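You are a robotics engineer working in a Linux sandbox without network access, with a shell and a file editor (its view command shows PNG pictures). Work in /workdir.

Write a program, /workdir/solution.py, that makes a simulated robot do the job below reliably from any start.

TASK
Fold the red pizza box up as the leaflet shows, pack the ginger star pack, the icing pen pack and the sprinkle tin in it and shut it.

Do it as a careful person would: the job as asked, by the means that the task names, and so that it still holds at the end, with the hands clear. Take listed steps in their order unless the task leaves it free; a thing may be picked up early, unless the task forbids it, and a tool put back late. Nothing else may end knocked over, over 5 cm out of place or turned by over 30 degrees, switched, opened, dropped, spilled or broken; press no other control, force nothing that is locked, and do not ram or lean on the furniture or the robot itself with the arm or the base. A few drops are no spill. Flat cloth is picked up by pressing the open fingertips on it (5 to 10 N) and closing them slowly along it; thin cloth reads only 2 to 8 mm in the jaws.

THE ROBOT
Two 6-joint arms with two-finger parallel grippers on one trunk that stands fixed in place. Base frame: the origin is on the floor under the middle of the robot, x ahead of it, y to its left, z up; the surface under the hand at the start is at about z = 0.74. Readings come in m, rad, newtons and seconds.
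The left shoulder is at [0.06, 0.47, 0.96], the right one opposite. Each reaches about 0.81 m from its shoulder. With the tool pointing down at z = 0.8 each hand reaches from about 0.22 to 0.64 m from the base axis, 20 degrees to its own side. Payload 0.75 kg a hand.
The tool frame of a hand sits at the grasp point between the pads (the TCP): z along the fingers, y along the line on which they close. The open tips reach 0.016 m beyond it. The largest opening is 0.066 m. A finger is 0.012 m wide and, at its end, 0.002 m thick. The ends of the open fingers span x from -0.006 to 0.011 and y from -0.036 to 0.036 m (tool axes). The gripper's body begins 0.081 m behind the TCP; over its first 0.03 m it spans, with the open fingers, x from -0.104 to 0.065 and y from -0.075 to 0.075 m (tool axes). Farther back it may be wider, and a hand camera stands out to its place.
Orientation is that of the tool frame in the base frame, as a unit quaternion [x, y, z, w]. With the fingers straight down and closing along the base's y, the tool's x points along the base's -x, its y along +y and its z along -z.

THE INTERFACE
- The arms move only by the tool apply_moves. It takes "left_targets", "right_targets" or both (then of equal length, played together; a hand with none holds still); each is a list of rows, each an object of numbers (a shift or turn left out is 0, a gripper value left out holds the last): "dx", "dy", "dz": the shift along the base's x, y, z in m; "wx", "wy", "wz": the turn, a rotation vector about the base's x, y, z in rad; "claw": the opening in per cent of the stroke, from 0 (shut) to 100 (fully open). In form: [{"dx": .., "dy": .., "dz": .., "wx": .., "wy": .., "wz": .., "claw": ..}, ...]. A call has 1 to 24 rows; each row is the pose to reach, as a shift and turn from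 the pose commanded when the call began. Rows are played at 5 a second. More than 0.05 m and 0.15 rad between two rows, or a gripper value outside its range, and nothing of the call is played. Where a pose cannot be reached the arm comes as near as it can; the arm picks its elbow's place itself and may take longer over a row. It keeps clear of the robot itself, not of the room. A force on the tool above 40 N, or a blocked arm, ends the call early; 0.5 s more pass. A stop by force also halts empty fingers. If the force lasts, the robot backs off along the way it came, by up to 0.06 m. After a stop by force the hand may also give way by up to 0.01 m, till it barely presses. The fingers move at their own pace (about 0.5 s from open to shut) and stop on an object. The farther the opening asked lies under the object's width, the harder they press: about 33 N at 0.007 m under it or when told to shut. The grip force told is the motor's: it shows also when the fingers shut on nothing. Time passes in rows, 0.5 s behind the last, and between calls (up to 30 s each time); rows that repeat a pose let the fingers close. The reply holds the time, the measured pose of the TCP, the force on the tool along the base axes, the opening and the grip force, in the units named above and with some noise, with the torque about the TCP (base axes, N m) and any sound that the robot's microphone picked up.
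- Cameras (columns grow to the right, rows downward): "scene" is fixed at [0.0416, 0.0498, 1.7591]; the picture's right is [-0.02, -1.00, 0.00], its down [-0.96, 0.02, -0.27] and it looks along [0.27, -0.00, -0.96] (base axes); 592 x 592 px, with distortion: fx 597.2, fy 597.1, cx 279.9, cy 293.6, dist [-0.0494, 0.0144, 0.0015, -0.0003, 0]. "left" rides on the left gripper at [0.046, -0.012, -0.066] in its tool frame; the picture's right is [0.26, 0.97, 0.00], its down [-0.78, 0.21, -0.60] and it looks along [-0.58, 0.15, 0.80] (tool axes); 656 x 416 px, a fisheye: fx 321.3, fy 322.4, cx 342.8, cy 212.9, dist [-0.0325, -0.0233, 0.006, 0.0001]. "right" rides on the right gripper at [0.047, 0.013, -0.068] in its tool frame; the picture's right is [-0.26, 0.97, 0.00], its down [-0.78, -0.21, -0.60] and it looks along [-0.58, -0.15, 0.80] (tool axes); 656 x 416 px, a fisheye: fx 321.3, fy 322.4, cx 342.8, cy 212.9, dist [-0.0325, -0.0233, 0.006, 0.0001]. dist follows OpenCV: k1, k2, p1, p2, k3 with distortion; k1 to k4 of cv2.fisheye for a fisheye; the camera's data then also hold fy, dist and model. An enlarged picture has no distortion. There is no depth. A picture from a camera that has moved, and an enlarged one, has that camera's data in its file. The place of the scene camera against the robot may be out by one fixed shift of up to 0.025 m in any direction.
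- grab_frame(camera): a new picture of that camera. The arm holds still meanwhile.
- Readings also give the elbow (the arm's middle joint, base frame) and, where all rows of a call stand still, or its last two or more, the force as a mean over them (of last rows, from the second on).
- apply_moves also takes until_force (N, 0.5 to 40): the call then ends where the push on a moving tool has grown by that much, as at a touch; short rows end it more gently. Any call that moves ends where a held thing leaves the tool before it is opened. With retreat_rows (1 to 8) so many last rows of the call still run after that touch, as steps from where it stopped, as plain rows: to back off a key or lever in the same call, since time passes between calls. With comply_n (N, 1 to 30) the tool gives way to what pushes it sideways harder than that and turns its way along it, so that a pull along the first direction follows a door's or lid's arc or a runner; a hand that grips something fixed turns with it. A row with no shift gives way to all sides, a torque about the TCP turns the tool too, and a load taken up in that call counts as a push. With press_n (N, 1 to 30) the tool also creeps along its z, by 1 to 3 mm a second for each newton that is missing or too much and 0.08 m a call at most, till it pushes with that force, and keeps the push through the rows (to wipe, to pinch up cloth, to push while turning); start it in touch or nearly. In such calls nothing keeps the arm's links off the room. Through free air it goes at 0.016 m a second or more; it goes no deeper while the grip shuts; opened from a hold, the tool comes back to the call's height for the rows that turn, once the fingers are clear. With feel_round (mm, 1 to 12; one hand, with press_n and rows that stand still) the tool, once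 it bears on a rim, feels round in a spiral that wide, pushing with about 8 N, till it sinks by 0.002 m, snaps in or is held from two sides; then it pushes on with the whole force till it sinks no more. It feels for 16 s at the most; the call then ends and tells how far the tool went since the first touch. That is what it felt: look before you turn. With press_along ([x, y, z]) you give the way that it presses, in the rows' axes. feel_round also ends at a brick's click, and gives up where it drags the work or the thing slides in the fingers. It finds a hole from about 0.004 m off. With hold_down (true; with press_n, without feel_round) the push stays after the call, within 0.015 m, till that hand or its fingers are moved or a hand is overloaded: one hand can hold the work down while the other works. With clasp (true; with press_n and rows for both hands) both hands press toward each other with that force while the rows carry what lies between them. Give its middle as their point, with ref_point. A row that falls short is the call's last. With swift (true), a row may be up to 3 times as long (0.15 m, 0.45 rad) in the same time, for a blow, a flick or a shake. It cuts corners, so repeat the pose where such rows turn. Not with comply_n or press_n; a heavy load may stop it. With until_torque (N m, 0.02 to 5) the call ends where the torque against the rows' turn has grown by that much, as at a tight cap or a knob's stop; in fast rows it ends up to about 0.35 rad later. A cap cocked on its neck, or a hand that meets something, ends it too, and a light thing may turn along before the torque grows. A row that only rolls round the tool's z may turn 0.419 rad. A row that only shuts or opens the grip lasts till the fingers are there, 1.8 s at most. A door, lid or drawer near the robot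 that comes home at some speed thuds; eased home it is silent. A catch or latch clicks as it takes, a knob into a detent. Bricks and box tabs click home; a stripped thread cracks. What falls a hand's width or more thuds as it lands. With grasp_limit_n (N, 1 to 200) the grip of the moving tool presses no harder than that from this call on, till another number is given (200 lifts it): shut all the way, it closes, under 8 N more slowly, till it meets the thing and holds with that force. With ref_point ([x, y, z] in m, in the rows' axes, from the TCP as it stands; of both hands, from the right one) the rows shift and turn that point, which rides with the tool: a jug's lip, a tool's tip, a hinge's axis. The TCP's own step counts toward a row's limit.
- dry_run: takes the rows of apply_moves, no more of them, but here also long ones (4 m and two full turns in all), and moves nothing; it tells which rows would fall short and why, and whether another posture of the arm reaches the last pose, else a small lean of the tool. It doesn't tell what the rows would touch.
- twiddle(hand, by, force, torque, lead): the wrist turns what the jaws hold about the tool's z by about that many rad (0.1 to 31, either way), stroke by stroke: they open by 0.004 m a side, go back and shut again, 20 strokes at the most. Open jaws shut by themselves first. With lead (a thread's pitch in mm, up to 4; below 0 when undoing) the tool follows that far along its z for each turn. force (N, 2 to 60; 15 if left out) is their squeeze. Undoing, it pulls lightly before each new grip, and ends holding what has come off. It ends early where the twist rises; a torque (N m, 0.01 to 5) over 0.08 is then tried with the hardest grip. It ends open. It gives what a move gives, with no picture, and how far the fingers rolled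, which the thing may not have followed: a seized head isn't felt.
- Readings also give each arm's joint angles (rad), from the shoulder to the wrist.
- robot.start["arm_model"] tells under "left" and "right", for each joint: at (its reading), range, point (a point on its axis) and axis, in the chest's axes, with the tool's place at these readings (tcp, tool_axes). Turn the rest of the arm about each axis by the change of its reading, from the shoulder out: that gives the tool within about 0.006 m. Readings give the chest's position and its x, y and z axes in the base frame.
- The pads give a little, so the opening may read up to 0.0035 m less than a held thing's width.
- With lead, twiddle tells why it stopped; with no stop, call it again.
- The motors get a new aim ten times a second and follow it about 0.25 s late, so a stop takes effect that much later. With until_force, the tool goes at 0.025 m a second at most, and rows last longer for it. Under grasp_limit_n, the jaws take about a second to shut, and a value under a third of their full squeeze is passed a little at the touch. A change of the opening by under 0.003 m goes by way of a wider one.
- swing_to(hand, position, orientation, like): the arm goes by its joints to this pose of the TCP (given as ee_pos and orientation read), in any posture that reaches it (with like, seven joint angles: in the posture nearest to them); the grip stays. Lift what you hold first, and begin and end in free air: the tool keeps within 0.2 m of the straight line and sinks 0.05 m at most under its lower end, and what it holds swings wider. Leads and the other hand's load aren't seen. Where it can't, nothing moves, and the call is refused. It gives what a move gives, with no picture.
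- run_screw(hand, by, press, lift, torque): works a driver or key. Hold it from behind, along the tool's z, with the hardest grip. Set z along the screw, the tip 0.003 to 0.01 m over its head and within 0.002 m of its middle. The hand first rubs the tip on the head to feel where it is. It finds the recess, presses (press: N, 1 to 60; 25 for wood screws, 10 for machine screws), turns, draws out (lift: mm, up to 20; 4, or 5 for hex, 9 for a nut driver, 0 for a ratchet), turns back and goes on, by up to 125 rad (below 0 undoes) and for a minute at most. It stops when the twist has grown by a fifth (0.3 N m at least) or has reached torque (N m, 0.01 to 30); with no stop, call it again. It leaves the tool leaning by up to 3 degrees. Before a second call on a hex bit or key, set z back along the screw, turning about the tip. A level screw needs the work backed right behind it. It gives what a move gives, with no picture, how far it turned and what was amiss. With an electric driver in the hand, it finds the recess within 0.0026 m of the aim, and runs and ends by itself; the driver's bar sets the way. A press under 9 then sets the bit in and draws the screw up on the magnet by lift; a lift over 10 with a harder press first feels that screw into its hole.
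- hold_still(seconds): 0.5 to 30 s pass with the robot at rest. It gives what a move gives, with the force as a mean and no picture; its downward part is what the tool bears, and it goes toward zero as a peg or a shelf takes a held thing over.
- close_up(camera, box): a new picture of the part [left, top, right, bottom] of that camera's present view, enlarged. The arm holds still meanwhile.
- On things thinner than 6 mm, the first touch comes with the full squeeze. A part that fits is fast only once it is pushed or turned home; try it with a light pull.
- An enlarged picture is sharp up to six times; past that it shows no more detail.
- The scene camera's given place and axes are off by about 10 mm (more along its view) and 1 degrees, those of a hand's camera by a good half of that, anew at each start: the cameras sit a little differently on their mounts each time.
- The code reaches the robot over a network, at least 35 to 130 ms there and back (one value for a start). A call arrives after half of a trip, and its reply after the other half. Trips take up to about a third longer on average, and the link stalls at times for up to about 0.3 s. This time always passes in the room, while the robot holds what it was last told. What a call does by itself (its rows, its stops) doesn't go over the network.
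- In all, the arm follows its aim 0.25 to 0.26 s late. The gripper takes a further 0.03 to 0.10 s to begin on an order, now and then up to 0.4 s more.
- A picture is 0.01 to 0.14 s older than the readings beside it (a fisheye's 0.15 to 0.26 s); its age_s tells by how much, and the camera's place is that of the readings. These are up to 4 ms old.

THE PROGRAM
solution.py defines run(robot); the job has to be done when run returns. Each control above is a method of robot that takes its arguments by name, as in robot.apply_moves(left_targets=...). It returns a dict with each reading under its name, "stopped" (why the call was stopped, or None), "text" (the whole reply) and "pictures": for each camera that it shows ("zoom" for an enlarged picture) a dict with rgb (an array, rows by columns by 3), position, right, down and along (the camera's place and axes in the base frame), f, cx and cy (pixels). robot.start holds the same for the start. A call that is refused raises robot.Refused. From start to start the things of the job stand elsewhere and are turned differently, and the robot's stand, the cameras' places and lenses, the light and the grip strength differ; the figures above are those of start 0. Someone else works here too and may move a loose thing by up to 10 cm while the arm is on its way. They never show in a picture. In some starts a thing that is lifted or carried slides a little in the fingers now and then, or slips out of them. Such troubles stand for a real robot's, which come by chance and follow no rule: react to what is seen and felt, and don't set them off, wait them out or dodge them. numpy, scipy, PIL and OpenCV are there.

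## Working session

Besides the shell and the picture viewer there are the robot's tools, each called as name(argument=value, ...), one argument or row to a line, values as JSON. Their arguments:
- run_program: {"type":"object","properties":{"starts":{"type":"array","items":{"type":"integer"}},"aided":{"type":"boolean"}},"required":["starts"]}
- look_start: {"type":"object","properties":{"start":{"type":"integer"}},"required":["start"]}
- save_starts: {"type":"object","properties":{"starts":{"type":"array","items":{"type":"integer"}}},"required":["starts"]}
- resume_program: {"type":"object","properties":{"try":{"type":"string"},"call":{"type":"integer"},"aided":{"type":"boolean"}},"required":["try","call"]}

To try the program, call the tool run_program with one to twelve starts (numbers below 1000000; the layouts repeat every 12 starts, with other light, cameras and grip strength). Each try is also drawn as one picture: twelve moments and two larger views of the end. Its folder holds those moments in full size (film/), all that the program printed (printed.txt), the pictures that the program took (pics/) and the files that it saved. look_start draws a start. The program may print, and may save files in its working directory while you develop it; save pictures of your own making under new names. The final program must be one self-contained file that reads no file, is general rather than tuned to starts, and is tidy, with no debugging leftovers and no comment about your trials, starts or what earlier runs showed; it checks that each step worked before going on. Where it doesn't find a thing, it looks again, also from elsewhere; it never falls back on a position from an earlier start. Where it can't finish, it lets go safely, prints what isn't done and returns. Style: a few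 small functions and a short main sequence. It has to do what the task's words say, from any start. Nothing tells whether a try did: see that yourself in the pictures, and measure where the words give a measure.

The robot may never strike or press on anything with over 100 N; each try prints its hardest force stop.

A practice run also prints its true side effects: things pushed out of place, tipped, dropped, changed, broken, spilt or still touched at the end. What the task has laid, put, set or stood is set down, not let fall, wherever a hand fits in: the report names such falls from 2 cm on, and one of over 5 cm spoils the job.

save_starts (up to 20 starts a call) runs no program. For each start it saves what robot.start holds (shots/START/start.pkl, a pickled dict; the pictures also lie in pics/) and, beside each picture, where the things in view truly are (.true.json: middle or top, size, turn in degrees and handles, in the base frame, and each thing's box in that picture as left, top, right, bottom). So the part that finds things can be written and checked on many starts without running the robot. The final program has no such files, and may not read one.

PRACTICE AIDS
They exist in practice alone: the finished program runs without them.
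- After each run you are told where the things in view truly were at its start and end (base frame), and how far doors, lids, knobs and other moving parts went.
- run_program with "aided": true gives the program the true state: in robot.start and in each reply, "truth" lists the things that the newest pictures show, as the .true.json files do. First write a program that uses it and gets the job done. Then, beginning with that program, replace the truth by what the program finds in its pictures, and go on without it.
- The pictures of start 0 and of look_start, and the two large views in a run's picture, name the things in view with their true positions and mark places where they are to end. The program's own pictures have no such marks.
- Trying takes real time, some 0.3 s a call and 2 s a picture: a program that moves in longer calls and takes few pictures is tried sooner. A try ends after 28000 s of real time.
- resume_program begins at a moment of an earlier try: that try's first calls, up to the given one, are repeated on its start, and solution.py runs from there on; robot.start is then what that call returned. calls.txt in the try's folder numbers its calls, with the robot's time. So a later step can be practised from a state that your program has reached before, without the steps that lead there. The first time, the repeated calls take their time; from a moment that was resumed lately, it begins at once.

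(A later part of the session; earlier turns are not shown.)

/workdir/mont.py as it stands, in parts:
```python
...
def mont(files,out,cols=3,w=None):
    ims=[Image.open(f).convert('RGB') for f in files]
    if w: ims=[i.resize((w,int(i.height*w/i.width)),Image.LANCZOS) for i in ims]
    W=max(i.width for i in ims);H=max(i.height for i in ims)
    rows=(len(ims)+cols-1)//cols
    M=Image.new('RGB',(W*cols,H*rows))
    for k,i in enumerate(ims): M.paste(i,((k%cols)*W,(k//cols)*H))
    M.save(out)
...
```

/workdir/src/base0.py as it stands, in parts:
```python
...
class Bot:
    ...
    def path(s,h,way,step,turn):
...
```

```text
truly, at the start (base frame, m): red pizza box middle [0.462, -0.006, 0.741], turned 158.0 degrees; ginger star pack middle [0.604, 0.327, 0.753], turned 57.0 degrees; red pizza box inside top [0.461, -0.007, 0.743], turned 158.0 degrees; icing pen pack middle [0.462, 0.302, 0.75], turned 149.0 degrees; sprinkle tin middle [0.34, 0.28, 0.753], turned 26.0 degrees; red pizza box right side middle [0.361, 0.034, 0.741], turned to -0.0 degrees (shut 90.0, open 0.0); red pizza box right back ear middle [0.32, -0.071, 0.741], turned to 0.0 degrees (shut 90.0, open 0.0); red pizza box right front ear middle [0.402, 0.139, 0.741], turned to -0.0 degrees (shut 90.0, open 0.0); red pizza box back wall middle [0.42, -0.111, 0.741], turned to -0.0 degrees (shut 90.0, open 0.0); red pizza box right lid wing middle [0.288, -0.179, 0.741], turned to 0.0 degrees (shut 90.0, open 0.0); red pizza box front wall middle [0.503, 0.1, 0.741], turned to -0.0 degrees (shut 90.0, open 0.0); red pizza box lid middle [0.38, -0.211, 0.741], turned to 0.0 degrees (shut 90.0, open 0.0); red pizza box wall top middle [0.514, 0.128, 0.741], turned to -0.0 degrees (shut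 90.0, open 0.0); red pizza box inner wall middle [0.525, 0.155, 0.741], turned to -0.0 degrees (shut 90.0, open 0.0); red pizza box left side middle [0.562, -0.045, 0.741], turned to -0.0 degrees (shut 90.0, open 0.0); red pizza box left back ear middle [0.521, -0.15, 0.741], turned to 0.0 degrees (shut 90.0, open 0.0)
truly, at the end (base frame, m): red pizza box middle [0.394, 0.078, 0.741], turned -179.0 degrees; red pizza box inside top [0.394, 0.076, 0.743], turned -179.0 degrees; red pizza box wall top middle [0.392, 0.161, 0.794], turned to 92.0 degrees (shut 90.0, open 0.0); red pizza box front wall middle [0.392, 0.165, 0.768], turned to 89.5 degrees (shut 90.0, open 0.0); red pizza box lid flap middle [0.392, 0.153, 0.777], turned to 88.6 degrees (shut 90.0, open 0.0); red pizza box inner wall middle [0.392, 0.157, 0.768], turned to 87.2 degrees (shut 90.0, open 0.0); red pizza box right lid wing middle [0.319, 0.073, 0.776], turned to 95.1 degrees (shut 90.0, open 0.0); red pizza box right side middle [0.312, 0.076, 0.768], turned to 89.6 degrees (shut 90.0, open 0.0); red pizza box lid middle [0.394, 0.071, 0.797], turned to 90.9 degrees (shut 90.0, open 0.0); red pizza box left side middle [0.475, 0.08, 0.768], turned to 89.4 degrees (shut 90.0, open 0.0)
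truly, parts that move: red pizza box right side turns from 90 (shut) to 0 (open) degrees: -0 at the start, -0 to 154.7 on the way, 89.6 at the end; red pizza box right back ear turns from 90 (shut) to 0 (open) degrees: 0 at the start, -53.1 to 165.2 on the way, 90.9 at the end; red pizza box right front ear turns from 90 (shut) to 0 (open) degrees: -0 at the start, -52.7 to 164.4 on the way, 89.6 at the end; red pizza box back wall turns from 90 (shut) to 0 (open) degrees: -0 at the start, -1.4 to 90.5 on the way, 87.6 at the end; red pizza box right lid wing turns from 90 (shut) to 0 (open) degrees: 0 at the start, 0 to 159.9 on the way, 95.1 at the end; red pizza box front wall turns from 90 (shut) to 0 (open) degrees: -0 at the start, -0.1 to 90.5 on the way, 89.5 at the end; red pizza box lid turns from 90 (shut) to 0 (open) degrees: 0 at the start, -1.2 to 90.9 on the way, 90.9 at the end; red pizza box wall top turns from 90 (shut) to 0 (open) degrees: -0 at the start, -0.2 to 97.4 on the way, 92 at the end
The box is folded, packed and shut.

start 139: the program ran to its end; ended at 2556 s after 1149 calls; force stops 0; side effects: none; picture: runs/060_start139/film.png
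truly, at the start (base frame, m): red pizza box middle [0.446, -0.072, 0.741], turned 169.0 degrees; ginger star pack middle [0.693, 0.25, 0.753], turned 75.0 degrees; red pizza box inside top [0.446, -0.073, 0.743], turned 169.0 degrees; icing pen pack middle [0.541, 0.273, 0.75], turned -53.0 degrees; sprinkle tin middle [0.38, 0.269, 0.753], turned -17.0 degrees; red pizza box right side middle [0.34, -0.051, 0.741], turned to -0.0 degrees (shut 90.0, open 0.0); red pizza box right back ear middle [0.319, -0.162, 0.741], turned to 0.0 degrees (shut 90.0, open 0.0); red pizza box back wall middle [0.424, -0.183, 0.741], turned to -0.0 degrees (shut 90.0, open 0.0); red pizza box right front ear middle [0.361, 0.059, 0.741], turned to -0.0 degrees (shut 90.0, open 0.0); red pizza box front wall middle [0.467, 0.039, 0.741], turned to -0.0 degrees (shut 90.0, open 0.0); red pizza box right lid wing middle [0.307, -0.274, 0.741], turned to 0.0 degrees (shut 90.0, open 0.0); red pizza box inner wall middle [0.479, 0.098, 0.741], turned to -0.0 degrees (shut 90.0, open 0.0); red pizza box wall top middle [0.473, 0.069, 0.741], turned to -0.0 degrees (shut 90.0, open 0.0); red pizza box left side middle [0.552, -0.092, 0.741], turned to -0.0 degrees (shut 90.0, open 0.0); red pizza box lid middle [0.404, -0.289, 0.741], turned to 0.0 degrees (shut 90.0, open 0.0); red pizza box left back ear middle [0.531, -0.203, 0.741], turned to 0.0 degrees (shut 90.0, open 0.0)
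truly, at the end (base frame, m): red pizza box middle [0.4, 0.068, 0.741], turned -179.0 degrees; red pizza box inside top [0.4, 0.066, 0.743], turned -179.0 degrees; red pizza box wall top middle [0.399, 0.152, 0.794], turned to 91.6 degrees (shut 90.0, open 0.0); red pizza box front wall middle [0.399, 0.155, 0.768], turned to 89.5 degrees (shut 90.0, open 0.0); red pizza box lid flap middle [0.399, 0.143, 0.775], turned to 88.3 degrees (shut 90.0, open 0.0); red pizza box right lid wing middle [0.325, 0.064, 0.775], turned to 95.7 degrees (shut 90.0, open 0.0); red pizza box right side middle [0.319, 0.067, 0.768], turned to 90.0 degrees (shut 90.0, open 0.0); red pizza box lid middle [0.4, 0.061, 0.796], turned to 91.4 degrees (shut 90.0, open 0.0); red pizza box left side middle [0.482, 0.069, 0.768], turned to 89.6 degrees (shut 90.0, open 0.0); red pizza box right back ear middle [0.349, -0.016, 0.768], turned to 90.7 degrees (shut 90.0, open 0.0)
truly, parts that move: red pizza box right side turns from 90 (shut) to 0 (open) degrees: -0 at the start, -0 to 152.6 on the way, 90 at the end; red pizza box right back ear turns from 90 (shut) to 0 (open) degrees: 0 at the start, -45.7 to 163.8 on the way, 90.7 at the end; red pizza box back wall turns from 90 (shut) to 0 (open) degrees: -0 at the start, -0.7 to 90.5 on the way, 87.7 at the end; red pizza box right front ear turns from 90 (shut) to 0 (open) degrees: -0 at the start, -45.3 to 164.6 on the way, 89.6 at the end; red pizza box front wall turns from 90 (shut) to 0 (open) degrees: -0 at the start, -0.4 to 90.5 on the way, 89.5 at the end; red pizza box right lid wing turns from 90 (shut) to 0 (open) degrees: 0 at the start, 0 to 160.7 on the way, 95.7 at the end; red pizza box inner wall turns from 90 (shut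) to 0 (open) degrees: -0 at the start, -0.1 to 107.3 on the way, 87.6 at the end; red pizza box wall top turns from 90 (shut) to 0 (open) degrees: -0 at the start, -0.3 to 96.1 on the way, 91.6 at the end
The box is folded, packed and shut.

start 140: the program ran to its end; ended at 3138 s after 1526 calls; force stops 0; side effects: none; picture: runs/060_start140/film.png
truly, at the start (base frame, m): red pizza box middle [0.422, -0.311, 0.741], turned 130.0 degrees; ginger star pack middle [0.634, -0.083, 0.753], turned 172.0 degrees; red pizza box inside top [0.421, -0.312, 0.743], turned 130.0 degrees; icing pen pack middle [0.435, -0.067, 0.75], turned 125.0 degrees; sprinkle tin middle [0.508, -0.017, 0.753], turned 161.0 degrees; red pizza box right side middle [0.353, -0.228, 0.741], turned to -0.0 degrees (shut 90.0, open 0.0); red pizza box right back ear middle [0.267, -0.3, 0.741], turned to 0.0 degrees (shut 90.0, open 0.0); red pizza box right front ear middle [0.44, -0.156, 0.741], turned to -0.0 degrees (shut 90.0, open 0.0); red pizza box back wall middle [0.335, -0.383, 0.741], turned to -0.0 degrees (shut 90.0, open 0.0); red pizza box front wall middle [0.509, -0.238, 0.741], turned to -0.0 degrees (shut 90.0, open 0.0); red pizza box wall top middle [0.532, -0.219, 0.741], turned to -0.0 degrees (shut 90.0, open 0.0); red pizza box right lid wing middle [0.187, -0.379, 0.741], turned to 0.0 degrees (shut 90.0, open 0.0); red pizza box left side middle [0.491, -0.394, 0.741], turned to -0.0 degrees (shut 90.0, open 0.0); red pizza box inner wall middle [0.555, -0.201, 0.741], turned to -0.0 degrees (shut 90.0, open 0.0); red pizza box lid middle [0.252, -0.452, 0.741], turned to 0.0 degrees (shut 90.0, open 0.0); red pizza box left back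 ear middle [0.405, -0.466, 0.741], turned to 0.0 degrees (shut 90.0, open 0.0)
truly, at the end (base frame, m): red pizza box middle [0.463, -0.008, 0.741], turned 179.0 degrees; leaflet middle [0.534, -0.526, 0.873], turned -137.0 degrees; red pizza box right back ear middle [0.409, -0.09, 0.768], turned to 90.3 degrees (shut 90.0, open 0.0); red pizza box wall top middle [0.466, 0.075, 0.795], turned to 83.8 degrees (shut 90.0, open 0.0); red pizza box back wall middle [0.461, -0.096, 0.768], turned to 87.6 degrees (shut 90.0, open 0.0); red pizza box front wall middle [0.466, 0.079, 0.768], turned to 89.5 degrees (shut 90.0, open 0.0); red pizza box lid flap middle [0.465, 0.067, 0.776], turned to 88.4 degrees (shut 90.0, open 0.0); red pizza box inner wall middle [0.465, 0.072, 0.769], turned to 95.3 degrees (shut 90.0, open 0.0); red pizza box left back ear middle [0.514, -0.092, 0.768], turned to 90.3 degrees (shut 90.0, open 0.0)
truly, parts that move: red pizza box right side turns from 90 (shut) to 0 (open) degrees: -0 at the start, -0 to 150.2 on the way, 89.6 at the end; red pizza box right back ear turns from 90 (shut) to 0 (open) degrees: 0 at the start, -36.2 to 164.7 on the way, 90.3 at the end; red pizza box right front ear turns from 90 (shut) to 0 (open) degrees: -0 at the start, -35.8 to 164.5 on the way, 89.6 at the end; red pizza box back wall turns from 90 (shut) to 0 (open) degrees: -0 at the start, -0.9 to 90.5 on the way, 87.6 at the end; red pizza box front wall turns from 90 (shut) to 0 (open) degrees: -0 at the start, -0.1 to 90.5 on the way, 89.5 at the end; red pizza box wall top turns from 90 (shut) to 0 (open) degrees: -0 at the start, -0.2 to 96.1 on the way, 83.8 at the end; red pizza box right lid wing turns from 90 (shut) to 0 (open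) degrees: 0 at the start, 0 to 157.8 on the way, 93.8 at the end; red pizza box left side turns from 90 (shut) to 0 (open) degrees: -0 at the start, -0 to 148.5 on the way, 89.5 at the end
The box is folded, packed and shut.

start 141: the program ran to its end; ended at 2409 s after 1077 calls; force stops 0; side effects: none; picture: runs/060_start141/film.png
truly, at the start (base frame, m): red pizza box middle [0.419, 0.004, 0.741], turned -177.0 degrees; ginger star pack middle [0.592, 0.305, 0.753], turned -8.0 degrees; red pizza box inside top [0.419, 0.002, 0.743], turned -177.0 degrees; icing pen pack middle [0.437, 0.298, 0.75], turned -64.0 degrees; sprinkle tin middle [0.333, 0.263, 0.753], turned -107.0 degrees; red pizza box right side middle [0.311, -0.002, 0.741], turned to -0.0 degrees (shut 90.0, open 0.0); red pizza box right front ear middle [0.305, 0.11, 0.741], turned to -0.0 degrees (shut 90.0, open 0.0); red pizza box right back ear middle [0.317, -0.115, 0.741], turned to 0.0 degrees (shut 90.0, open 0.0); red pizza box inner wall middle [0.409, 0.176, 0.741], turned to -0.0 degrees (shut 90.0, open 0.0); red pizza box front wall middle [0.412, 0.117, 0.741], turned to -0.0 degrees (shut 90.0, open 0.0); red pizza box back wall middle [0.425, -0.109, 0.741], turned to -0.0 degrees (shut 90.0, open 0.0); red pizza box wall top middle [0.411, 0.147, 0.741], turned to -0.0 degrees (shut 90.0, open 0.0); red pizza box right lid wing middle [0.334, -0.226, 0.741], turned to 0.0 degrees (shut 90.0, open 0.0); red pizza box left side middle [0.527, 0.01, 0.741], turned to -0.0 degrees (shut 90.0, open 0.0); red pizza box lid middle [0.431, -0.217, 0.741], turned to 0.0 degrees (shut 90.0, open 0.0); red pizza box left front ear middle [0.52,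 0.122, 0.741], turned to -0.0 degrees (shut 90.0, open 0.0)
truly, at the end (base frame, m): red pizza box middle [0.397, 0.076, 0.741], turned -179.0 degrees; red pizza box inside top [0.397, 0.074, 0.743], turned -179.0 degrees; red pizza box wall top middle [0.395, 0.159, 0.795], turned to 90.2 degrees (shut 90.0, open 0.0); red pizza box front wall middle [0.395, 0.163, 0.768], turned to 89.5 degrees (shut 90.0, open 0.0); red pizza box lid flap middle [0.395, 0.151, 0.777], turned to 88.9 degrees (shut 90.0, open 0.0); red pizza box right lid wing middle [0.322, 0.071, 0.776], turned to 95.2 degrees (shut 90.0, open 0.0); red pizza box right side middle [0.315, 0.074, 0.768], turned to 89.9 degrees (shut 90.0, open 0.0); red pizza box lid middle [0.397, 0.069, 0.797], turned to 90.6 degrees (shut 90.0, open 0.0); red pizza box left side middle [0.478, 0.078, 0.768], turned to 89.7 degrees (shut 90.0, open 0.0)
truly, parts that move: red pizza box right side turns from 90 (shut) to 0 (open) degrees: -0 at the start, -0 to 152.4 on the way, 89.9 at the end; red pizza box right front ear turns from 90 (shut) to 0 (open) degrees: -0 at the start, -44.6 to 164.4 on the way, 89.6 at the end; red pizza box right back ear turns from 90 (shut) to 0 (open) degrees: 0 at the start, -44.9 to 164.5 on the way, 91.9 at the end; red pizza box inner wall turns from 90 (shut) to 0 (open) degrees: -0 at the start, -0.2 to 110.2 on the way, 89 at the end; red pizza box front wall turns from 90 (shut) to 0 (open) degrees: -0 at the start, -0.1 to 90.4 on the way, 89.5 at the end; red pizza box back wall turns from 90 (shut) to 0 (open) degrees: -0 at the start, -0.4 to 90.6 on the way, 87.7 at the end; red pizza box wall top turns from 90 (shut) to 0 (open) degrees: -0 at the start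, -0.2 to 97.3 on the way, 90.2 at the end; red pizza box right lid wing turns from 90 (shut) to 0 (open) degrees: 0 at the start, 0 to 159.9 on the way, 95.2 at the end
The box is folded, packed and shut.

start 142: the program ran to its end; ended at 2447 s after 1173 calls; force stops 3, the hardest at 40 N; side effects: none; picture: runs/060_start142/film.png
truly, at the start (base frame, m): red pizza box middle [0.398, -0.049, 0.741], turned -174.0 degrees; ginger star pack middle [0.539, 0.25, 0.753], turned 175.0 degrees; red pizza box inside top [0.398, -0.05, 0.743], turned -174.0 degrees; icing pen pack middle [0.408, 0.267, 0.75], turned -91.0 degrees; sprinkle tin middle [0.32, 0.227, 0.753], turned 15.0 degrees; red pizza box right side middle [0.291, -0.06, 0.741], turned to -0.0 degrees (shut 90.0, open 0.0); red pizza box front wall middle [0.387, 0.064, 0.741], turned to -0.0 degrees (shut 90.0, open 0.0); red pizza box right front ear middle [0.279, 0.052, 0.741], turned to -0.0 degrees (shut 90.0, open 0.0); red pizza box back wall middle [0.41, -0.161, 0.741], turned to -0.0 degrees (shut 90.0, open 0.0); red pizza box right back ear middle [0.302, -0.172, 0.741], turned to 0.0 degrees (shut 90.0, open 0.0); red pizza box wall top middle [0.384, 0.094, 0.741], turned to -0.0 degrees (shut 90.0, open 0.0); red pizza box left side middle [0.506, -0.038, 0.741], turned to -0.0 degrees (shut 90.0, open 0.0); red pizza box inner wall middle [0.381, 0.123, 0.741], turned to -0.0 degrees (shut 90.0, open 0.0); red pizza box left front ear middle [0.494, 0.074, 0.741], turned to -0.0 degrees (shut 90.0, open 0.0); red pizza box left back ear middle [0.517, -0.15, 0.741], turned to 0.0 degrees (shut 90.0, open 0.0); red pizza box lid middle [0.421, -0.269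, 0.741], turned to 0.0 degrees (shut 90.0, open 0.0)
truly, at the end (base frame, m): red pizza box middle [0.396, 0.07, 0.741], turned -178.0 degrees; red pizza box inside top [0.396, 0.068, 0.743], turned -178.0 degrees; red pizza box wall top middle [0.392, 0.153, 0.795], turned to 90.4 degrees (shut 90.0, open 0.0); red pizza box front wall middle [0.392, 0.157, 0.768], turned to 89.5 degrees (shut 90.0, open 0.0); red pizza box lid flap middle [0.393, 0.145, 0.773], turned to 87.6 degrees (shut 90.0, open 0.0); red pizza box right lid wing middle [0.321, 0.063, 0.774], turned to 94.7 degrees (shut 90.0, open 0.0); red pizza box lid middle [0.396, 0.063, 0.795], turned to 92.1 degrees (shut 90.0, open 0.0); red pizza box right side middle [0.315, 0.067, 0.768], turned to 91.0 degrees (shut 90.0, open 0.0); red pizza box left side middle [0.477, 0.073, 0.768], turned to 91.3 degrees (shut 90.0, open 0.0)
truly, parts that move: red pizza box right side turns from 90 (shut) to 0 (open) degrees: -0 at the start, -0 to 155.7 on the way, 91 at the end; red pizza box front wall turns from 90 (shut) to 0 (open) degrees: -0 at the start, -0.1 to 90.5 on the way, 89.5 at the end; red pizza box right front ear turns from 90 (shut) to 0 (open) degrees: -0 at the start, -56.4 to 165.4 on the way, 89.6 at the end; red pizza box back wall turns from 90 (shut) to 0 (open) degrees: -0 at the start, -0.8 to 90.5 on the way, 87.7 at the end; red pizza box right back ear turns from 90 (shut) to 0 (open) degrees: 0 at the start, -56.8 to 165 on the way, 91 at the end; red pizza box wall top turns from 90 (shut) to 0 (open) degrees: -0 at the start, -0.2 to 91.3 on the way, 90.4 at the end; red pizza box left side turns from 90 (shut) to 0 (open) degrees: -0 at the start, -0 to 161.2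 on the way, 91.3 at the end; red pizza box inner wall turns from 90 (shut) to 0 (open) degrees: -0 at the start, -0.1 to 99.5 on the way, 88.9 at the end
The box is folded, packed and shut.

start 143: the program ran to its end; ended at 2677 s after 1230 calls; force stops 0; side effects: none; picture: runs/060_start143/film.png
truly, at the start (base frame, m): red pizza box middle [0.365, -0.057, 0.741], turned -143.0 degrees; ginger star pack middle [0.558, 0.252, 0.753], turned -143.0 degrees; red pizza box inside top [0.366, -0.058, 0.743], turned -143.0 degrees; icing pen pack middle [0.358, 0.274, 0.75], turned -69.0 degrees; sprinkle tin middle [0.265, 0.28, 0.753], turned -70.0 degrees; red pizza box right side middle [0.278, -0.122, 0.741], turned to -0.0 degrees (shut 90.0, open 0.0); red pizza box front wall middle [0.296, 0.033, 0.741], turned to -0.0 degrees (shut 90.0, open 0.0); red pizza box left side middle [0.451, 0.008, 0.741], turned to -0.0 degrees (shut 90.0, open 0.0); red pizza box back wall middle [0.433, -0.147, 0.741], turned to -0.0 degrees (shut 90.0, open 0.0); red pizza box wall top middle [0.278, 0.057, 0.741], turned to -0.0 degrees (shut 90.0, open 0.0); red pizza box right front ear middle [0.211, -0.032, 0.741], turned to -0.0 degrees (shut 90.0, open 0.0); red pizza box left front ear middle [0.383, 0.098, 0.741], turned to -0.0 degrees (shut 90.0, open 0.0); red pizza box right back ear middle [0.346, -0.212, 0.741], turned to 0.0 degrees (shut 90.0, open 0.0); red pizza box inner wall middle [0.261, 0.081, 0.741], turned to -0.0 degrees (shut 90.0, open 0.0); red pizza box left back ear middle [0.519, -0.082, 0.741], turned to 0.0 degrees (shut 90.0, open 0.0); red pizza box lid middle [0.498, -0.234, 0.741], turned to 0.0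 degrees (shut 90.0, open 0.0)
truly, at the end (base frame, m): red pizza box middle [0.396, 0.08, 0.741], turned -178.0 degrees; red pizza box inside top [0.396, 0.079, 0.743], turned -178.0 degrees; red pizza box wall top middle [0.394, 0.164, 0.795], turned to 90.3 degrees (shut 90.0, open 0.0); red pizza box front wall middle [0.394, 0.167, 0.768], turned to 89.5 degrees (shut 90.0, open 0.0); red pizza box lid flap middle [0.394, 0.155, 0.778], turned to 89.0 degrees (shut 90.0, open 0.0); red pizza box right lid wing middle [0.321, 0.075, 0.777], turned to 94.4 degrees (shut 90.0, open 0.0); red pizza box right side middle [0.315, 0.078, 0.768], turned to 89.9 degrees (shut 90.0, open 0.0); red pizza box lid middle [0.396, 0.073, 0.797], turned to 90.3 degrees (shut 90.0, open 0.0); red pizza box left side middle [0.477, 0.083, 0.768], turned to 90.8 degrees (shut 90.0, open 0.0)
truly, parts that move: red pizza box right side turns from 90 (shut) to 0 (open) degrees: -0 at the start, -0 to 152.5 on the way, 89.9 at the end; red pizza box front wall turns from 90 (shut) to 0 (open) degrees: -0 at the start, -0.1 to 90.5 on the way, 89.5 at the end; red pizza box left side turns from 90 (shut) to 0 (open) degrees: -0 at the start, -0 to 160.5 on the way, 90.8 at the end; red pizza box back wall turns from 90 (shut) to 0 (open) degrees: -0 at the start, -0.6 to 90.6 on the way, 87.5 at the end; red pizza box wall top turns from 90 (shut) to 0 (open) degrees: -0 at the start, -0.3 to 97.2 on the way, 90.3 at the end; red pizza box right front ear turns from 90 (shut) to 0 (open) degrees: -0 at the start, -45.1 to 167.2 on the way, 89.6 at the end; red pizza box left front ear turns from 90 (shut) to 0 (open) degrees: -0 at the start, -71.3 to 162.9 on the way, 89.6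 at the end; red pizza box right back ear turns from 90 (shut) to 0 (open) degrees: 0 at the start, -45.5 to 165.3 on the way, 90.5 at the end
The box is folded, packed and shut.
```

```bash
cd /workdir; ls runs/060_start132/pics | tail -14; ls runs/060_start132/film; cat mont.py; for n in 132 133 134 135 136 137 138 139 140 141 142 143; do echo $n $(ls runs/060_start$n/pics/*.png | tail -9 | xargs -n1 basename); done
```

```text
941_left.json
941_left.png
959_right.json
959_right.png
960_left.json
960_left.png
964_left.json
964_left.png
986_right.json
986_right.png
987_left.json
987_left.png
991_left.json
991_left.png
00_0s.png
01_51s.png
02_138s.png
03_229s.png
04_359s.png
05_557s.png
06_856s.png
07_1055s.png
08_1305s.png
09_1605s.png
10_2195s.png
11_2488s.png
import sys
from PIL import Image
def mont(files,out,cols=3,w=None):
    ims=[Image.open(f).convert('RGB') for f in files]
    if w: ims=[i.resize((w,int(i.height*w/i.width)),Image.LANCZOS) for i in ims]
    W=max(i.width for i in ims);H=max(i.height for i in ims)
    rows=(len(ims)+cols-1)//cols
    M=Image.new('RGB',(W*cols,H*rows))
    for k,i in enumerate(ims): M.paste(i,((k%cols)*W,(k//cols)*H))
    M.save(out)
if __name__=='__main__':
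    mont(sys.argv[4:],sys.argv[1],int(sys.argv[2]),int(sys.argv[3]) or None)
132 939_left.png 940_right.png 941_left.png 959_right.png 960_left.png 964_left.png 986_right.png 987_left.png 991_left.png
133 940_left.png 944_left.png 959_right.png 960_left.png 964_left.png 967_left.png 992_right.png 993_left.png 997_left.png
134 946_right.png 947_left.png 961_right.png 962_left.png 979_right.png 980_left.png 981_right.png 982_left.png 986_left.png
135 942_left.png 946_left.png 959_right.png 960_left.png 978_right.png 979_left.png 983_left.png 998_right.png 999_left.png
136 959_right.png 960_left.png 964_left.png 974_right.png 975_left.png 979_left.png 983_right.png 984_left.png 988_left.png
137 941_right.png 942_left.png 946_left.png 971_right.png 972_left.png 977_left.png 981_right.png 982_left.png 986_left.png
138 922_left.png 940_right.png 941_left.png 960_right.png 961_left.png 978_right.png 979_left.png 995_right.png 996_left.png
139 960_right.png 961_left.png 965_left.png 976_right.png 977_left.png 981_left.png 992_right.png 993_left.png 997_left.png
140 927_left.png 946_right.png 947_left.png 958_right.png 959_left.png 977_right.png 978_left.png 989_right.png 990_left.png
141 955_right.png 956_left.png 960_left.png 973_right.png 974_left.png 978_left.png 982_right.png 983_left.png 987_left.png
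142 943_right.png 944_left.png 949_left.png 969_right.png 970_left.png 974_left.png 992_right.png 993_left.png 997_left.png
143 927_left.png 945_right.png 946_left.png 960_right.png 961_left.png 978_right.png 979_left.png 994_right.png 995_left.png
```

```bash
cd /workdir; cat > tmp/lastlook.py <<'EOF'
import sys,glob,os
sys.path.insert(0,'/workdir')
from mont import mont
run=sys.argv[1]; ins=[]; ends=[]
for n in sys.argv[2:]:
    fs=sorted(glob.glob(f'/workdir/runs/{run}_start{n}/pics/*.png'),key=lambda f:int(os.path.basename(f).split('_')[0]))
    num=[int(os.path.basename(f).split('_')[0]) for f in fs]
    single=[i for i in range(len(fs)) if num[i]-1 not in num and num[i]+1 not in num]
    ins.append(fs[single[-1]]); ends.append(fs[-1])
    print(n,os.path.basename(fs[single[-1]]),[os.path.basename(f) for f in fs[single[-1]+1:]])
mont(ins,f'/workdir/tmp/in_{run}.png',3,480); mont(ends,f'/workdir/tmp/end_{run}.png',3,480)
EOF
python3 tmp/lastlook.py 060 132 133 134 135 136 137 138 139 140 141 142 143
```

```text
132 1183_left.png ['1212_right.png', '1213_left.png', '1248_right.png', '1249_left.png']
133 1116_left.png ['1142_right.png', '1143_left.png', '1178_right.png', '1179_left.png']
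134 1183_left.png ['1205_right.png', '1206_left.png', '1244_right.png', '1245_left.png']
135 1116_left.png ['1141_right.png', '1142_left.png', '1178_right.png', '1179_left.png']
136 1064_left.png ['1088_right.png', '1089_left.png', '1123_right.png', '1124_left.png']
137 1043_left.png ['1069_right.png', '1070_left.png', '1107_right.png', '1108_left.png']
138 1205_left.png ['1228_right.png', '1229_left.png', '1266_right.png', '1267_left.png']
139 1153_left.png ['1172_right.png', '1173_left.png', '1211_right.png', '1212_left.png']
140 1505_right.png ['1522_right.png', '1523_left.png', '1551_right.png', '1552_left.png', '1593_right.png', '1594_left.png']
141 1075_left.png ['1102_right.png', '1103_left.png', '1139_right.png', '1140_left.png']
142 1170_left.png ['1197_right.png', '1198_left.png', '1235_right.png', '1236_left.png']
143 1230_left.png ['1255_right.png', '1256_left.png', '1292_right.png', '1293_left.png']
```

View /workdir/tmp/in_060.png

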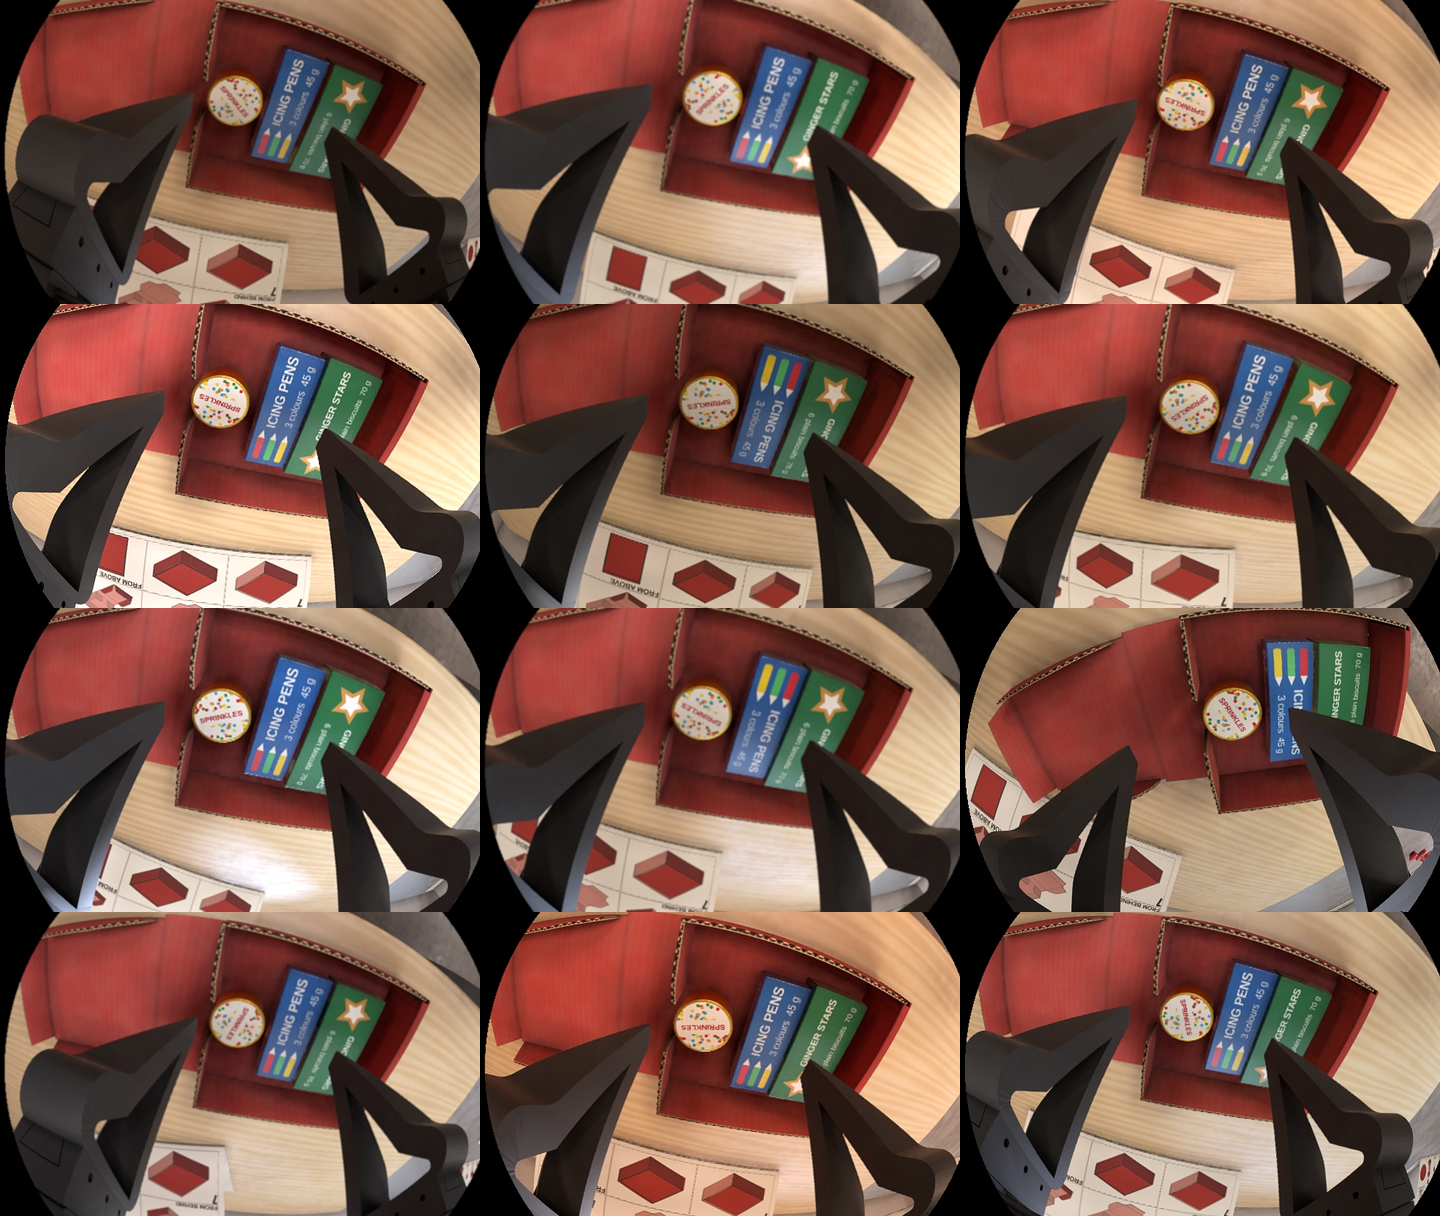

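View /workdir/tmp/end_060.png

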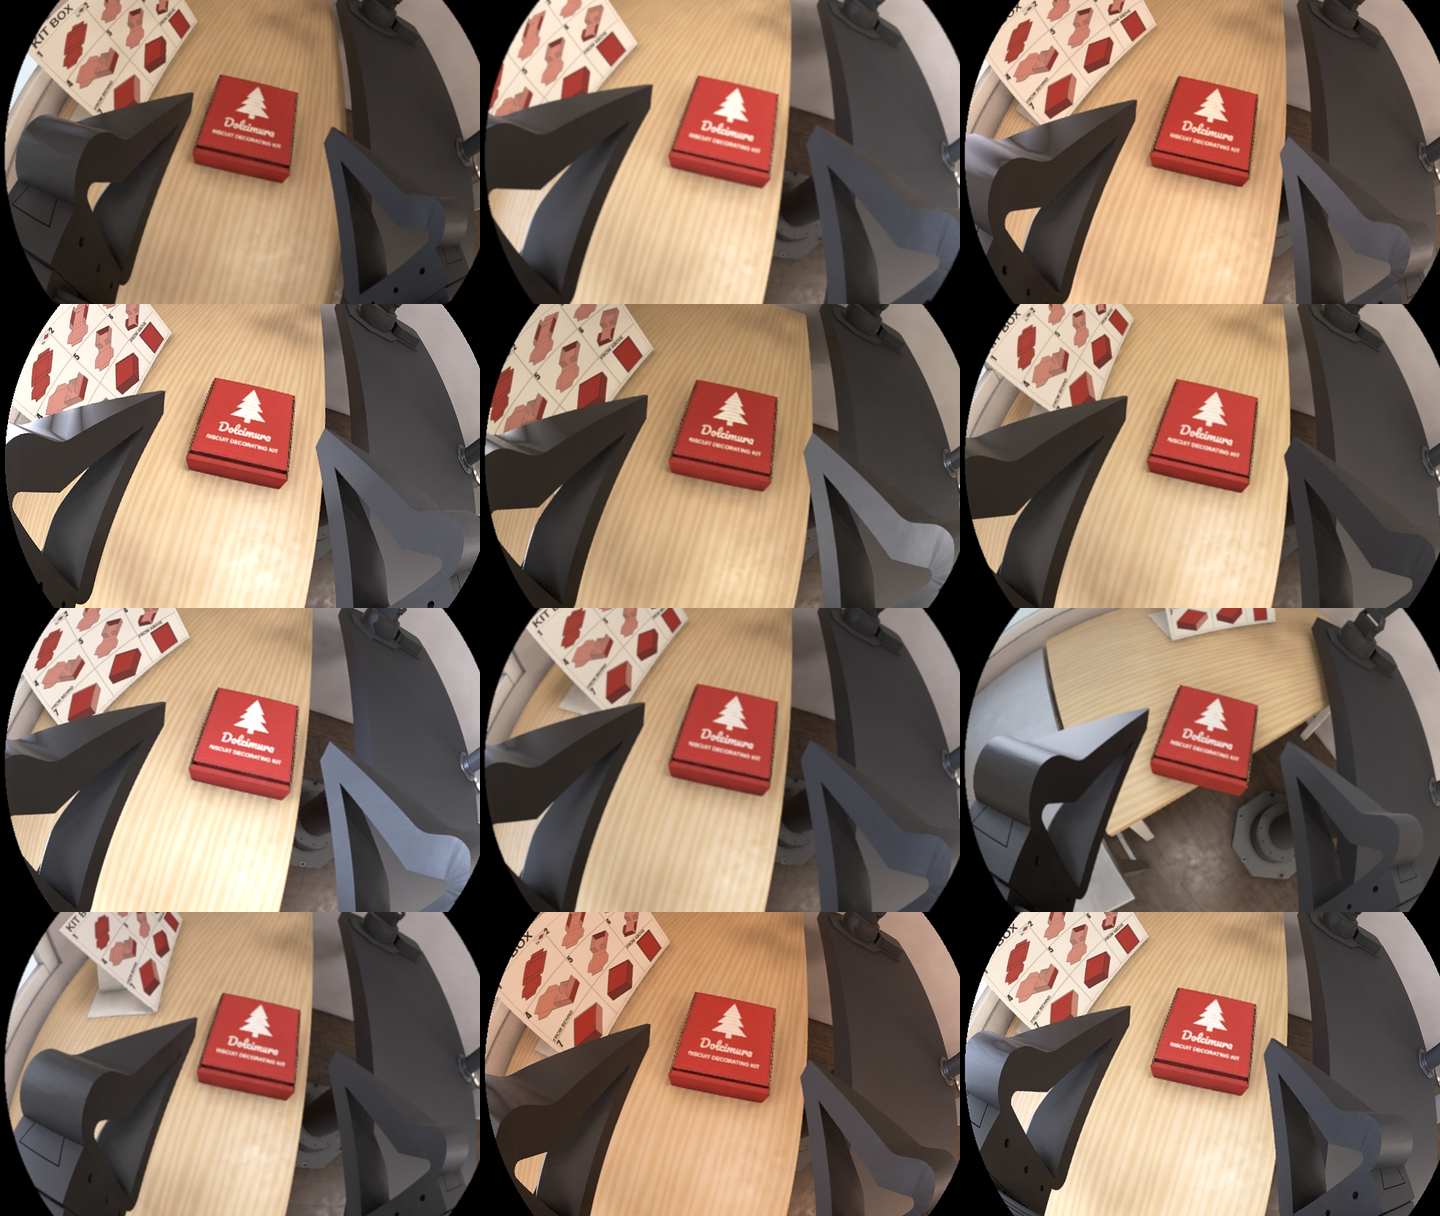

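```bash
cd /workdir; sed -n 60,200p tmp/dry.py; cat parts/e_table.py parts/h_place.py parts/f_fold.py; nproc
```

```text
Thing.spot=spot
def chart(self,views):
    T=Table.__new__(Table); T.inward,T.edge,T.fixtures=charts[N%12]; self.table=self.arms[0].table=self.arms[1].table=T
    for th in self.things: th.spot(None) if th.name in TT else 0
Bench.chart=chart
u,n_=vec(.731,.682,0),vec(.682,-.731,0)
if N%12==8: LEAF=np.array([vec(.534,-.526,TABLE)+u*a+n_*(-.097+.193*t)+EZ*.265*t for a in np.linspace(-.21,.21,22) for t in np.linspace(0,1,16)])
_adv=Arm.advance; worst=[1]
def adv(self,aim):
    _adv(self,aim)
    if N%12==8:
        d=aim.distance(LEAF)
        if d<.02 and d<worst[0]-.003: print(' <LEAF %.0f %s %s>'%(d*1e3,self.name[0],aim.point.round(2)),end='')
        worst[0]=min(d,worst[0]) if d<.02 else 1
Arm.advance=adv
rb=Fake(N); run(rb); print(rb.n,'calls',rb.r['time_s'])


# ---------------------------------------------------------------- the table

FAN = np.stack([np.cos(np.radians(np.arange(0, 360, 2))), np.sin(np.radians(np.arange(0, 360, 2)))])
SHIFTS = np.mgrid[-15:11, -25:11, -10:1].reshape(3, -1).T * vec(0.01, 0.01, np.radians(5))


def room(points, *others):
    """How far the points' convex outline on the table is from the nearest of the others' outlines."""
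    reach = (points[:, :2] @ FAN).max(0)
    return min((((other[:, :2] @ FAN).min(0) - reach).max() for other in others), default=1)


class Table:
    """The table as the views of the flat box show it: its near edge and the leaflet that stands on it."""

    def __init__(self, views, box):
        pixels = [view.project(GROUND) for view in views]
        unseen = [~view.sees(p) | (np.linalg.norm(GROUND - view.camera()[0], axis=-1) > 0.6)
                  for view, p in zip(views, pixels)]
        light = np.ma.array([sample(view.rgb.max(-1), p) for view, p in zip(views, pixels)], float, mask=unseen)
        red = np.ma.array([sample(view.redness, p) > 0.15 for view, p in zip(views, pixels)], mask=unseen)
        self.inward, self.edge = self.find_edge(np.log(np.ma.median(light, 0).filled(np.nan) + 10), box)
        self.fixtures = self.find_leaflet(red.mean(0).filled(0) > 0.25, box)

    @staticmethod
    def find_edge(light, box):
        """The line before the box at which the dark floor gives way to the bright table."""
        slopes, lines = np.stack(np.gradient(light), -1), []
        near = np.isfinite(slopes).all(-1) & (np.abs(GROUND[..., 1]) < 0.3)
        for inward in FAN.T[FAN[0] > 0.5]:
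            bins = box.pose[:2] @ inward + np.arange(-0.4, -0.04, CELL)
            steps = np.histogram(GROUND[near, :2] @ inward, bins, weights=slopes[near] @ inward)[0]
            lines += zip(np.convolve(steps, (1, 2, 1), "same"), cycle([inward]), bins + CELL / 2)
        return max(lines, key=lambda line: line[0])[1:]

    def find_leaflet(self, red, box):
        """The outline round the red drawings, with their white border."""
        beside = (GROUND[red, :2] @ FAN - (box.corners()[:, :2] @ FAN).max(0)).max(1) > 0.012
        red[red] = beside & (self.depth(GROUND[red]) > 0.2)
        drawings = cv2.erode(red.astype(np.uint8), np.ones((3, 3)), borderValue=0)
        sheet = cv2.dilate(drawings, cv2.getStructuringElement(cv2.MORPH_ELLIPSE, (15, 15))) > 0
        return [cv2.convexHull(GROUND[sheet, :2].astype(np.float32))[:, 0]] if sheet.any() else []

    def depth(self, points):
        """How far in from the near edge the points are."""
        return points[..., :2] @ self.inward - self.edge

    def margins(self, box):
        """How near the box is to the table's edge and to the leaflet, as far as that matters."""
        return np.minimum((self.depth(box.pose), room(box.corners(), *self.fixtures)), (0.079, 0.05))

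    def place(self, box, wish, depth, obstacles, turning):
        """The pose nearest to the wish in which the box has room and its middle lies this far in from the edge."""
        shape, best, least = Box(np.zeros(3), box.angles).corners(), wish, np.inf

        def lack(pose, wanted):
            return max(wanted - room(shape @ rotation(EZ * pose[2]).T + pose, *self.fixtures, *obstacles), 0)

        poses = wish + vec(*self.inward, 0) * max(depth - self.depth(wish), 0) + SHIFTS
        costs = np.linalg.norm(SHIFTS * vec(1, 1, 0.15), axis=1)
        allowed = (self.depth(poses) > depth - 0.003) & (poses[:, 0] > 0.33) & (turning | (SHIFTS[:, 2] == 0))
        for cost, pose in sorted(zip(costs[allowed], poses[allowed]), key=lambda pair: pair[0]):
            if cost >= least:
                break
            cost += 20 * lack(pose, 0.02)
            if cost < least and (cost := cost + 20 * lack((pose + box.pose) / 2, 0)) < least:
                best, least = pose, cost
        return best


# ---------------------------------------------------------------- moving the box

def drag(arms, points, way, avoid):
    """Press the fingertips down at one of the points and slide what is under them."""
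    arm, (start, end) = choose(((arm, [Aim(point, tool, 0), Aim(point + way, tool, 0)]) for point in points
                                for arm in arms for tool in arm.stances(point, (0, 15, 30, 45, 55, 65))), avoid=avoid)
    if arm.travel(start.shifted(EZ * 0.008), ABOVE_WALLS, 0.004) and arm.move(start, replace(start, push=-EZ * 15)):
        arm.move(replace(end, push=unit(way) * 6 - EZ * 15, rows=int(np.linalg.norm(way) / 0.012) + 3), press=15)
    let_go(arm)


def drag_box(arms, box, goal):
    drag(arms, [box.at(0, y, 3) for y in (-40, 0, 40, -200, 160)], 1.08 * vec(*(goal - box.pose)[:2], 0), box.rims())


def carry_box(arms, box, goal, meanwhile=None):
    """Take the box by a raised side and slide it to the goal (x, y, yaw); tilt it there if something
    is to be done meanwhile."""
    def grips(s, y, lean, finger, steps):
        return [Aim(moved.at(81.5 * s, y, 34), axes(moved.way(0, lean, -1), moved.way(finger, 0)), CARD, squeeze=0.003)
                for moved in map(Box, np.linspace(box.pose, goal, steps))]

    ways = [(s, y, lean, finger) for lean in (0, 0.3, -0.3) for y in (0, -40, 40) for s in (1, -1) for finger in (1, -1)
            if box.angles.get(("side", s), 0) > 70]
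    rims = box.rims()
    options = ((arm, grips(*way, 3), way) for way in ways for arm in arms)
    arm, _, way = choose(options, avoid=rims[rims[:, 2] > TABLE + 0.08])
    aims = grips(*way, int(np.abs((goal - box.pose) / vec(0.012, 0.012, 0.04)).max()) + 3)
    height = max(ABOVE_WALLS, rims[:, 2].max() + 0.02)
    arm.make_room(aims[-1])
    if arm.travel(replace(aims[0], gap=0.06, squeeze=0), height, 0.002) and arm.move(replace(aims[0], rows=5), *aims):
        if meanwhile:
            arm.move(aims[-1].shifted(EZ * 0.036, rows=5))
            meanwhile()
            arm.move(replace(aims[-1], rows=5))
    arm.move(replace(arm.aim, gap=0.05, squeeze=0, rows=4))
    let_go(arm)


# ---------------------------------------------------------------- folding with one hand

PAD_SLOPE, CLAW_STEP, HOLD, LEAN, DRAW = 0.09, 0.0034, 18, 42, 0.015
FLAPS = {"flap": (44.3, (0, 30, -30)), **{("side", s): (53.2, (0, -30, 30, -60, 60)) for s in (1, -1)},
         **{("wing", s): (44, (-236, -260, -212)) for s in (1, -1)}}


class Flap:
    """A flap and the hand that folds it. The inner fingertip holds the card down `back` metres inside the
    crease, the hand leans about that tip, and the outer finger moves the flap."""

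    def __init__(self, arms, box, name):
        panel, (length, places) = PANELS[name], FLAPS[name]
        self.name, self.angle, self.length = name, box.angles.get(name, 0), length / 1000
        self.out, self.width = box.way(*np.cross(EZ, panel.axis)), self.underside(self.angle).real.max()
        self.back, options = 0.007, []
        for along in places:
            self.origin = box.at(*(panel.pivot * 1000 + np.abs(panel.axis) * along + EZ * CARD * 1000))
            for self.finger in (1, -1):
                aims = [self.aim(lean, 0.055) for lean in (-3, 10, 25, LEAN)]
                options += [(arm, aims, self.origin, self.finger) for arm in arms]
        self.arm, _, self.origin, self.finger = choose(options, avoid=box.bent({name: 0}).rims())

    def aim(self, lean, gap, push=0, **more):
        cos, sin = np.cos(np.radians(lean)), np.sin(np.radians(lean))
        tool = axes(sin * self.out - cos * EZ, -self.finger * (cos * self.out + sin * EZ))
        return Aim(self.origin - self.out * self.back, tool, gap, self.finger, -push * (EZ + 0.2 * self.out), **more)

    def underside(self, angle):
        """The flap's lower face at this angle, as complex numbers: outward from the crease, and up."""
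        way = np.exp(1j * np.radians(angle))
        return np.linspace(0, self.length, 200) * way - 0.5j * CARD * (1 + way)

    def gap(self, angle, lean):
        """The opening at which the outer finger touches the flap at this angle."""
        seen = (self.underside(angle) + self.back) * np.exp(-1j * np.radians(lean))
        return (seen.real - PAD_SLOPE * seen.imag)[seen.imag >= min(0, seen.imag.max())].max()

    def press(self, *aims):
        return self.arm.move(*aims, press=HOLD)

    def straddle(self, gap):
        """Come down with the outer finger clear of the flap's edge and press the inner one on the card."""
        above, height = self.aim(-3, gap).shifted(EZ * 0.005), self.underside(self.angle).imag.max() + 0.015
        need = self.back + self.width + 0.006 if height > 0.02 else gap
        clear = above.shifted(self.out * max(need - JAWS, 0), gap=min(max(need, gap + CLAW_STEP * (need > gap)), JAWS))
        self.arm.travel(clear.shifted(EZ * height), TABLE + max(height, 0.075), 0.01)
        landed = self.arm.move(clear, above) and self.arm.settle(above) and \
            self.arm.move(self.aim(-3, gap), self.aim(-3, gap, HOLD)) and self.press(self.aim(-3, gap, HOLD, rows=2))
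        self.find_tip()
        return landed

    def find_tip(self):
        self.back = (self.origin - self.arm.now().tip(self.finger)) @ self.out

    def leave(self, *aims):
        last = replace(aims[-1] if aims else self.arm.aim, push=EZ * 0, rows=1)
        for _ in range(3):
            if self.arm.move(*aims, last, last.shifted(0.03 * (EZ - last.tool[:, 2]))):
                break
            aims, last = (), self.arm.aim.shifted(EZ * 0.005, gap=JAWS, rows=3)

    def pinch(self):
        """Lift a low flap: squeeze it between its edge and the crease and lean the hand."""
        arm, low = self.arm, self.angle < 4
        self.back = 0.008 + 0.0001 * self.angle
        wide = min(self.gap(self.angle, -3) + (0.003 if low else 0.002), JAWS)
        going = self.straddle(wide)
        for squeeze in 0.0025 + wide - self.gap(self.angle, -3) + CLAW_STEP * np.arange(3):
            if going and arm.grip() < (8 if low else 4):
                going = self.press(replace(arm.aim, squeeze=max(squeeze, CLAW_STEP), rows=2))
                NOTE("closed", self)
        if not going:
            return self.leave()
        claw, first = arm.aim.gap - arm.aim.squeeze, arm.gap()
        self.find_tip()
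        path = []
        for lean in np.linspace(-1, LEAN, 24):
            was, becomes = np.cos(np.radians([self.angle, self.angle + 1.1 * lean + 3]))
            shrink = max(self.back, 0) * (was - becomes)
            held = claw - CLAW_STEP * np.floor(shrink / CLAW_STEP + 0.45)
            aim = self.aim(lean, first - shrink, HOLD, squeeze=first - shrink - held)
            path.append(aim.shifted(-self.out * DRAW * lean / LEAN))
        going = self.press(*path)
        NOTE("leant", self)
        self.find_tip()
        self.leave(*[self.aim(22, first, 12, squeeze=0.002, rows=4), self.aim(17, wide + 0.002, 3, rows=3)] * going)

    def bend(self, target, lean, dwell):
        """Fold a raised flap over, as far toward the target as one stroke can, and hold it there so many seconds."""
        self.back = min(JAWS + 0.003 - self.width, 0.85 * self.length)
        wide = min(self.back + self.width + 0.012, JAWS)
        if not self.straddle(wide):
            return self.leave()
        limit = lean + 80
        if self.back > 0.016:
            limit = lean + 90 + np.degrees(np.arcsin(self.back * np.cos(np.radians(lean + 5)) / self.length))
        upright = self.aim(-3, min(self.gap(min(target - 40, 72), -3), wide), HOLD, rows=6)
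        leaning = self.aim(lean, self.gap(min(target, lean + 72), lean), HOLD, rows=10)
        over = self.aim(lean, self.gap(min(target, limit), lean), HOLD, rows=6)
        going = self.press(upright, leaning, over)
        NOTE(("over", round(limit)), self)
        if going and dwell and limit > target:
            going = self.press(replace(over, rows=round(5 * dwell)))
            NOTE("dwelt", self)
        back = [replace(over, push=-EZ * 8, rows=2), replace(leaning, push=-EZ * 6, rows=6),
                self.aim(10, wide, 4, rows=5)]
        self.leave(*back * going)


def raise_flap(arms, box, name):
    """One stroke on a flap. Card springs back by two fifths, so it is folded far beyond upright."""
    flap = Flap(arms, box, name)
    if flap.angle < 30:
        flap.pinch()
    elif name[0] == "wing":
        flap.bend(163, 32 if box.angles.get(("wing", -name[1]), 0) > 60 else 38, 8)
    elif name[0] == "side":
        flap.bend(155, 38, 8)
    else:
        flap.bend(146, 38, 0)
2
```

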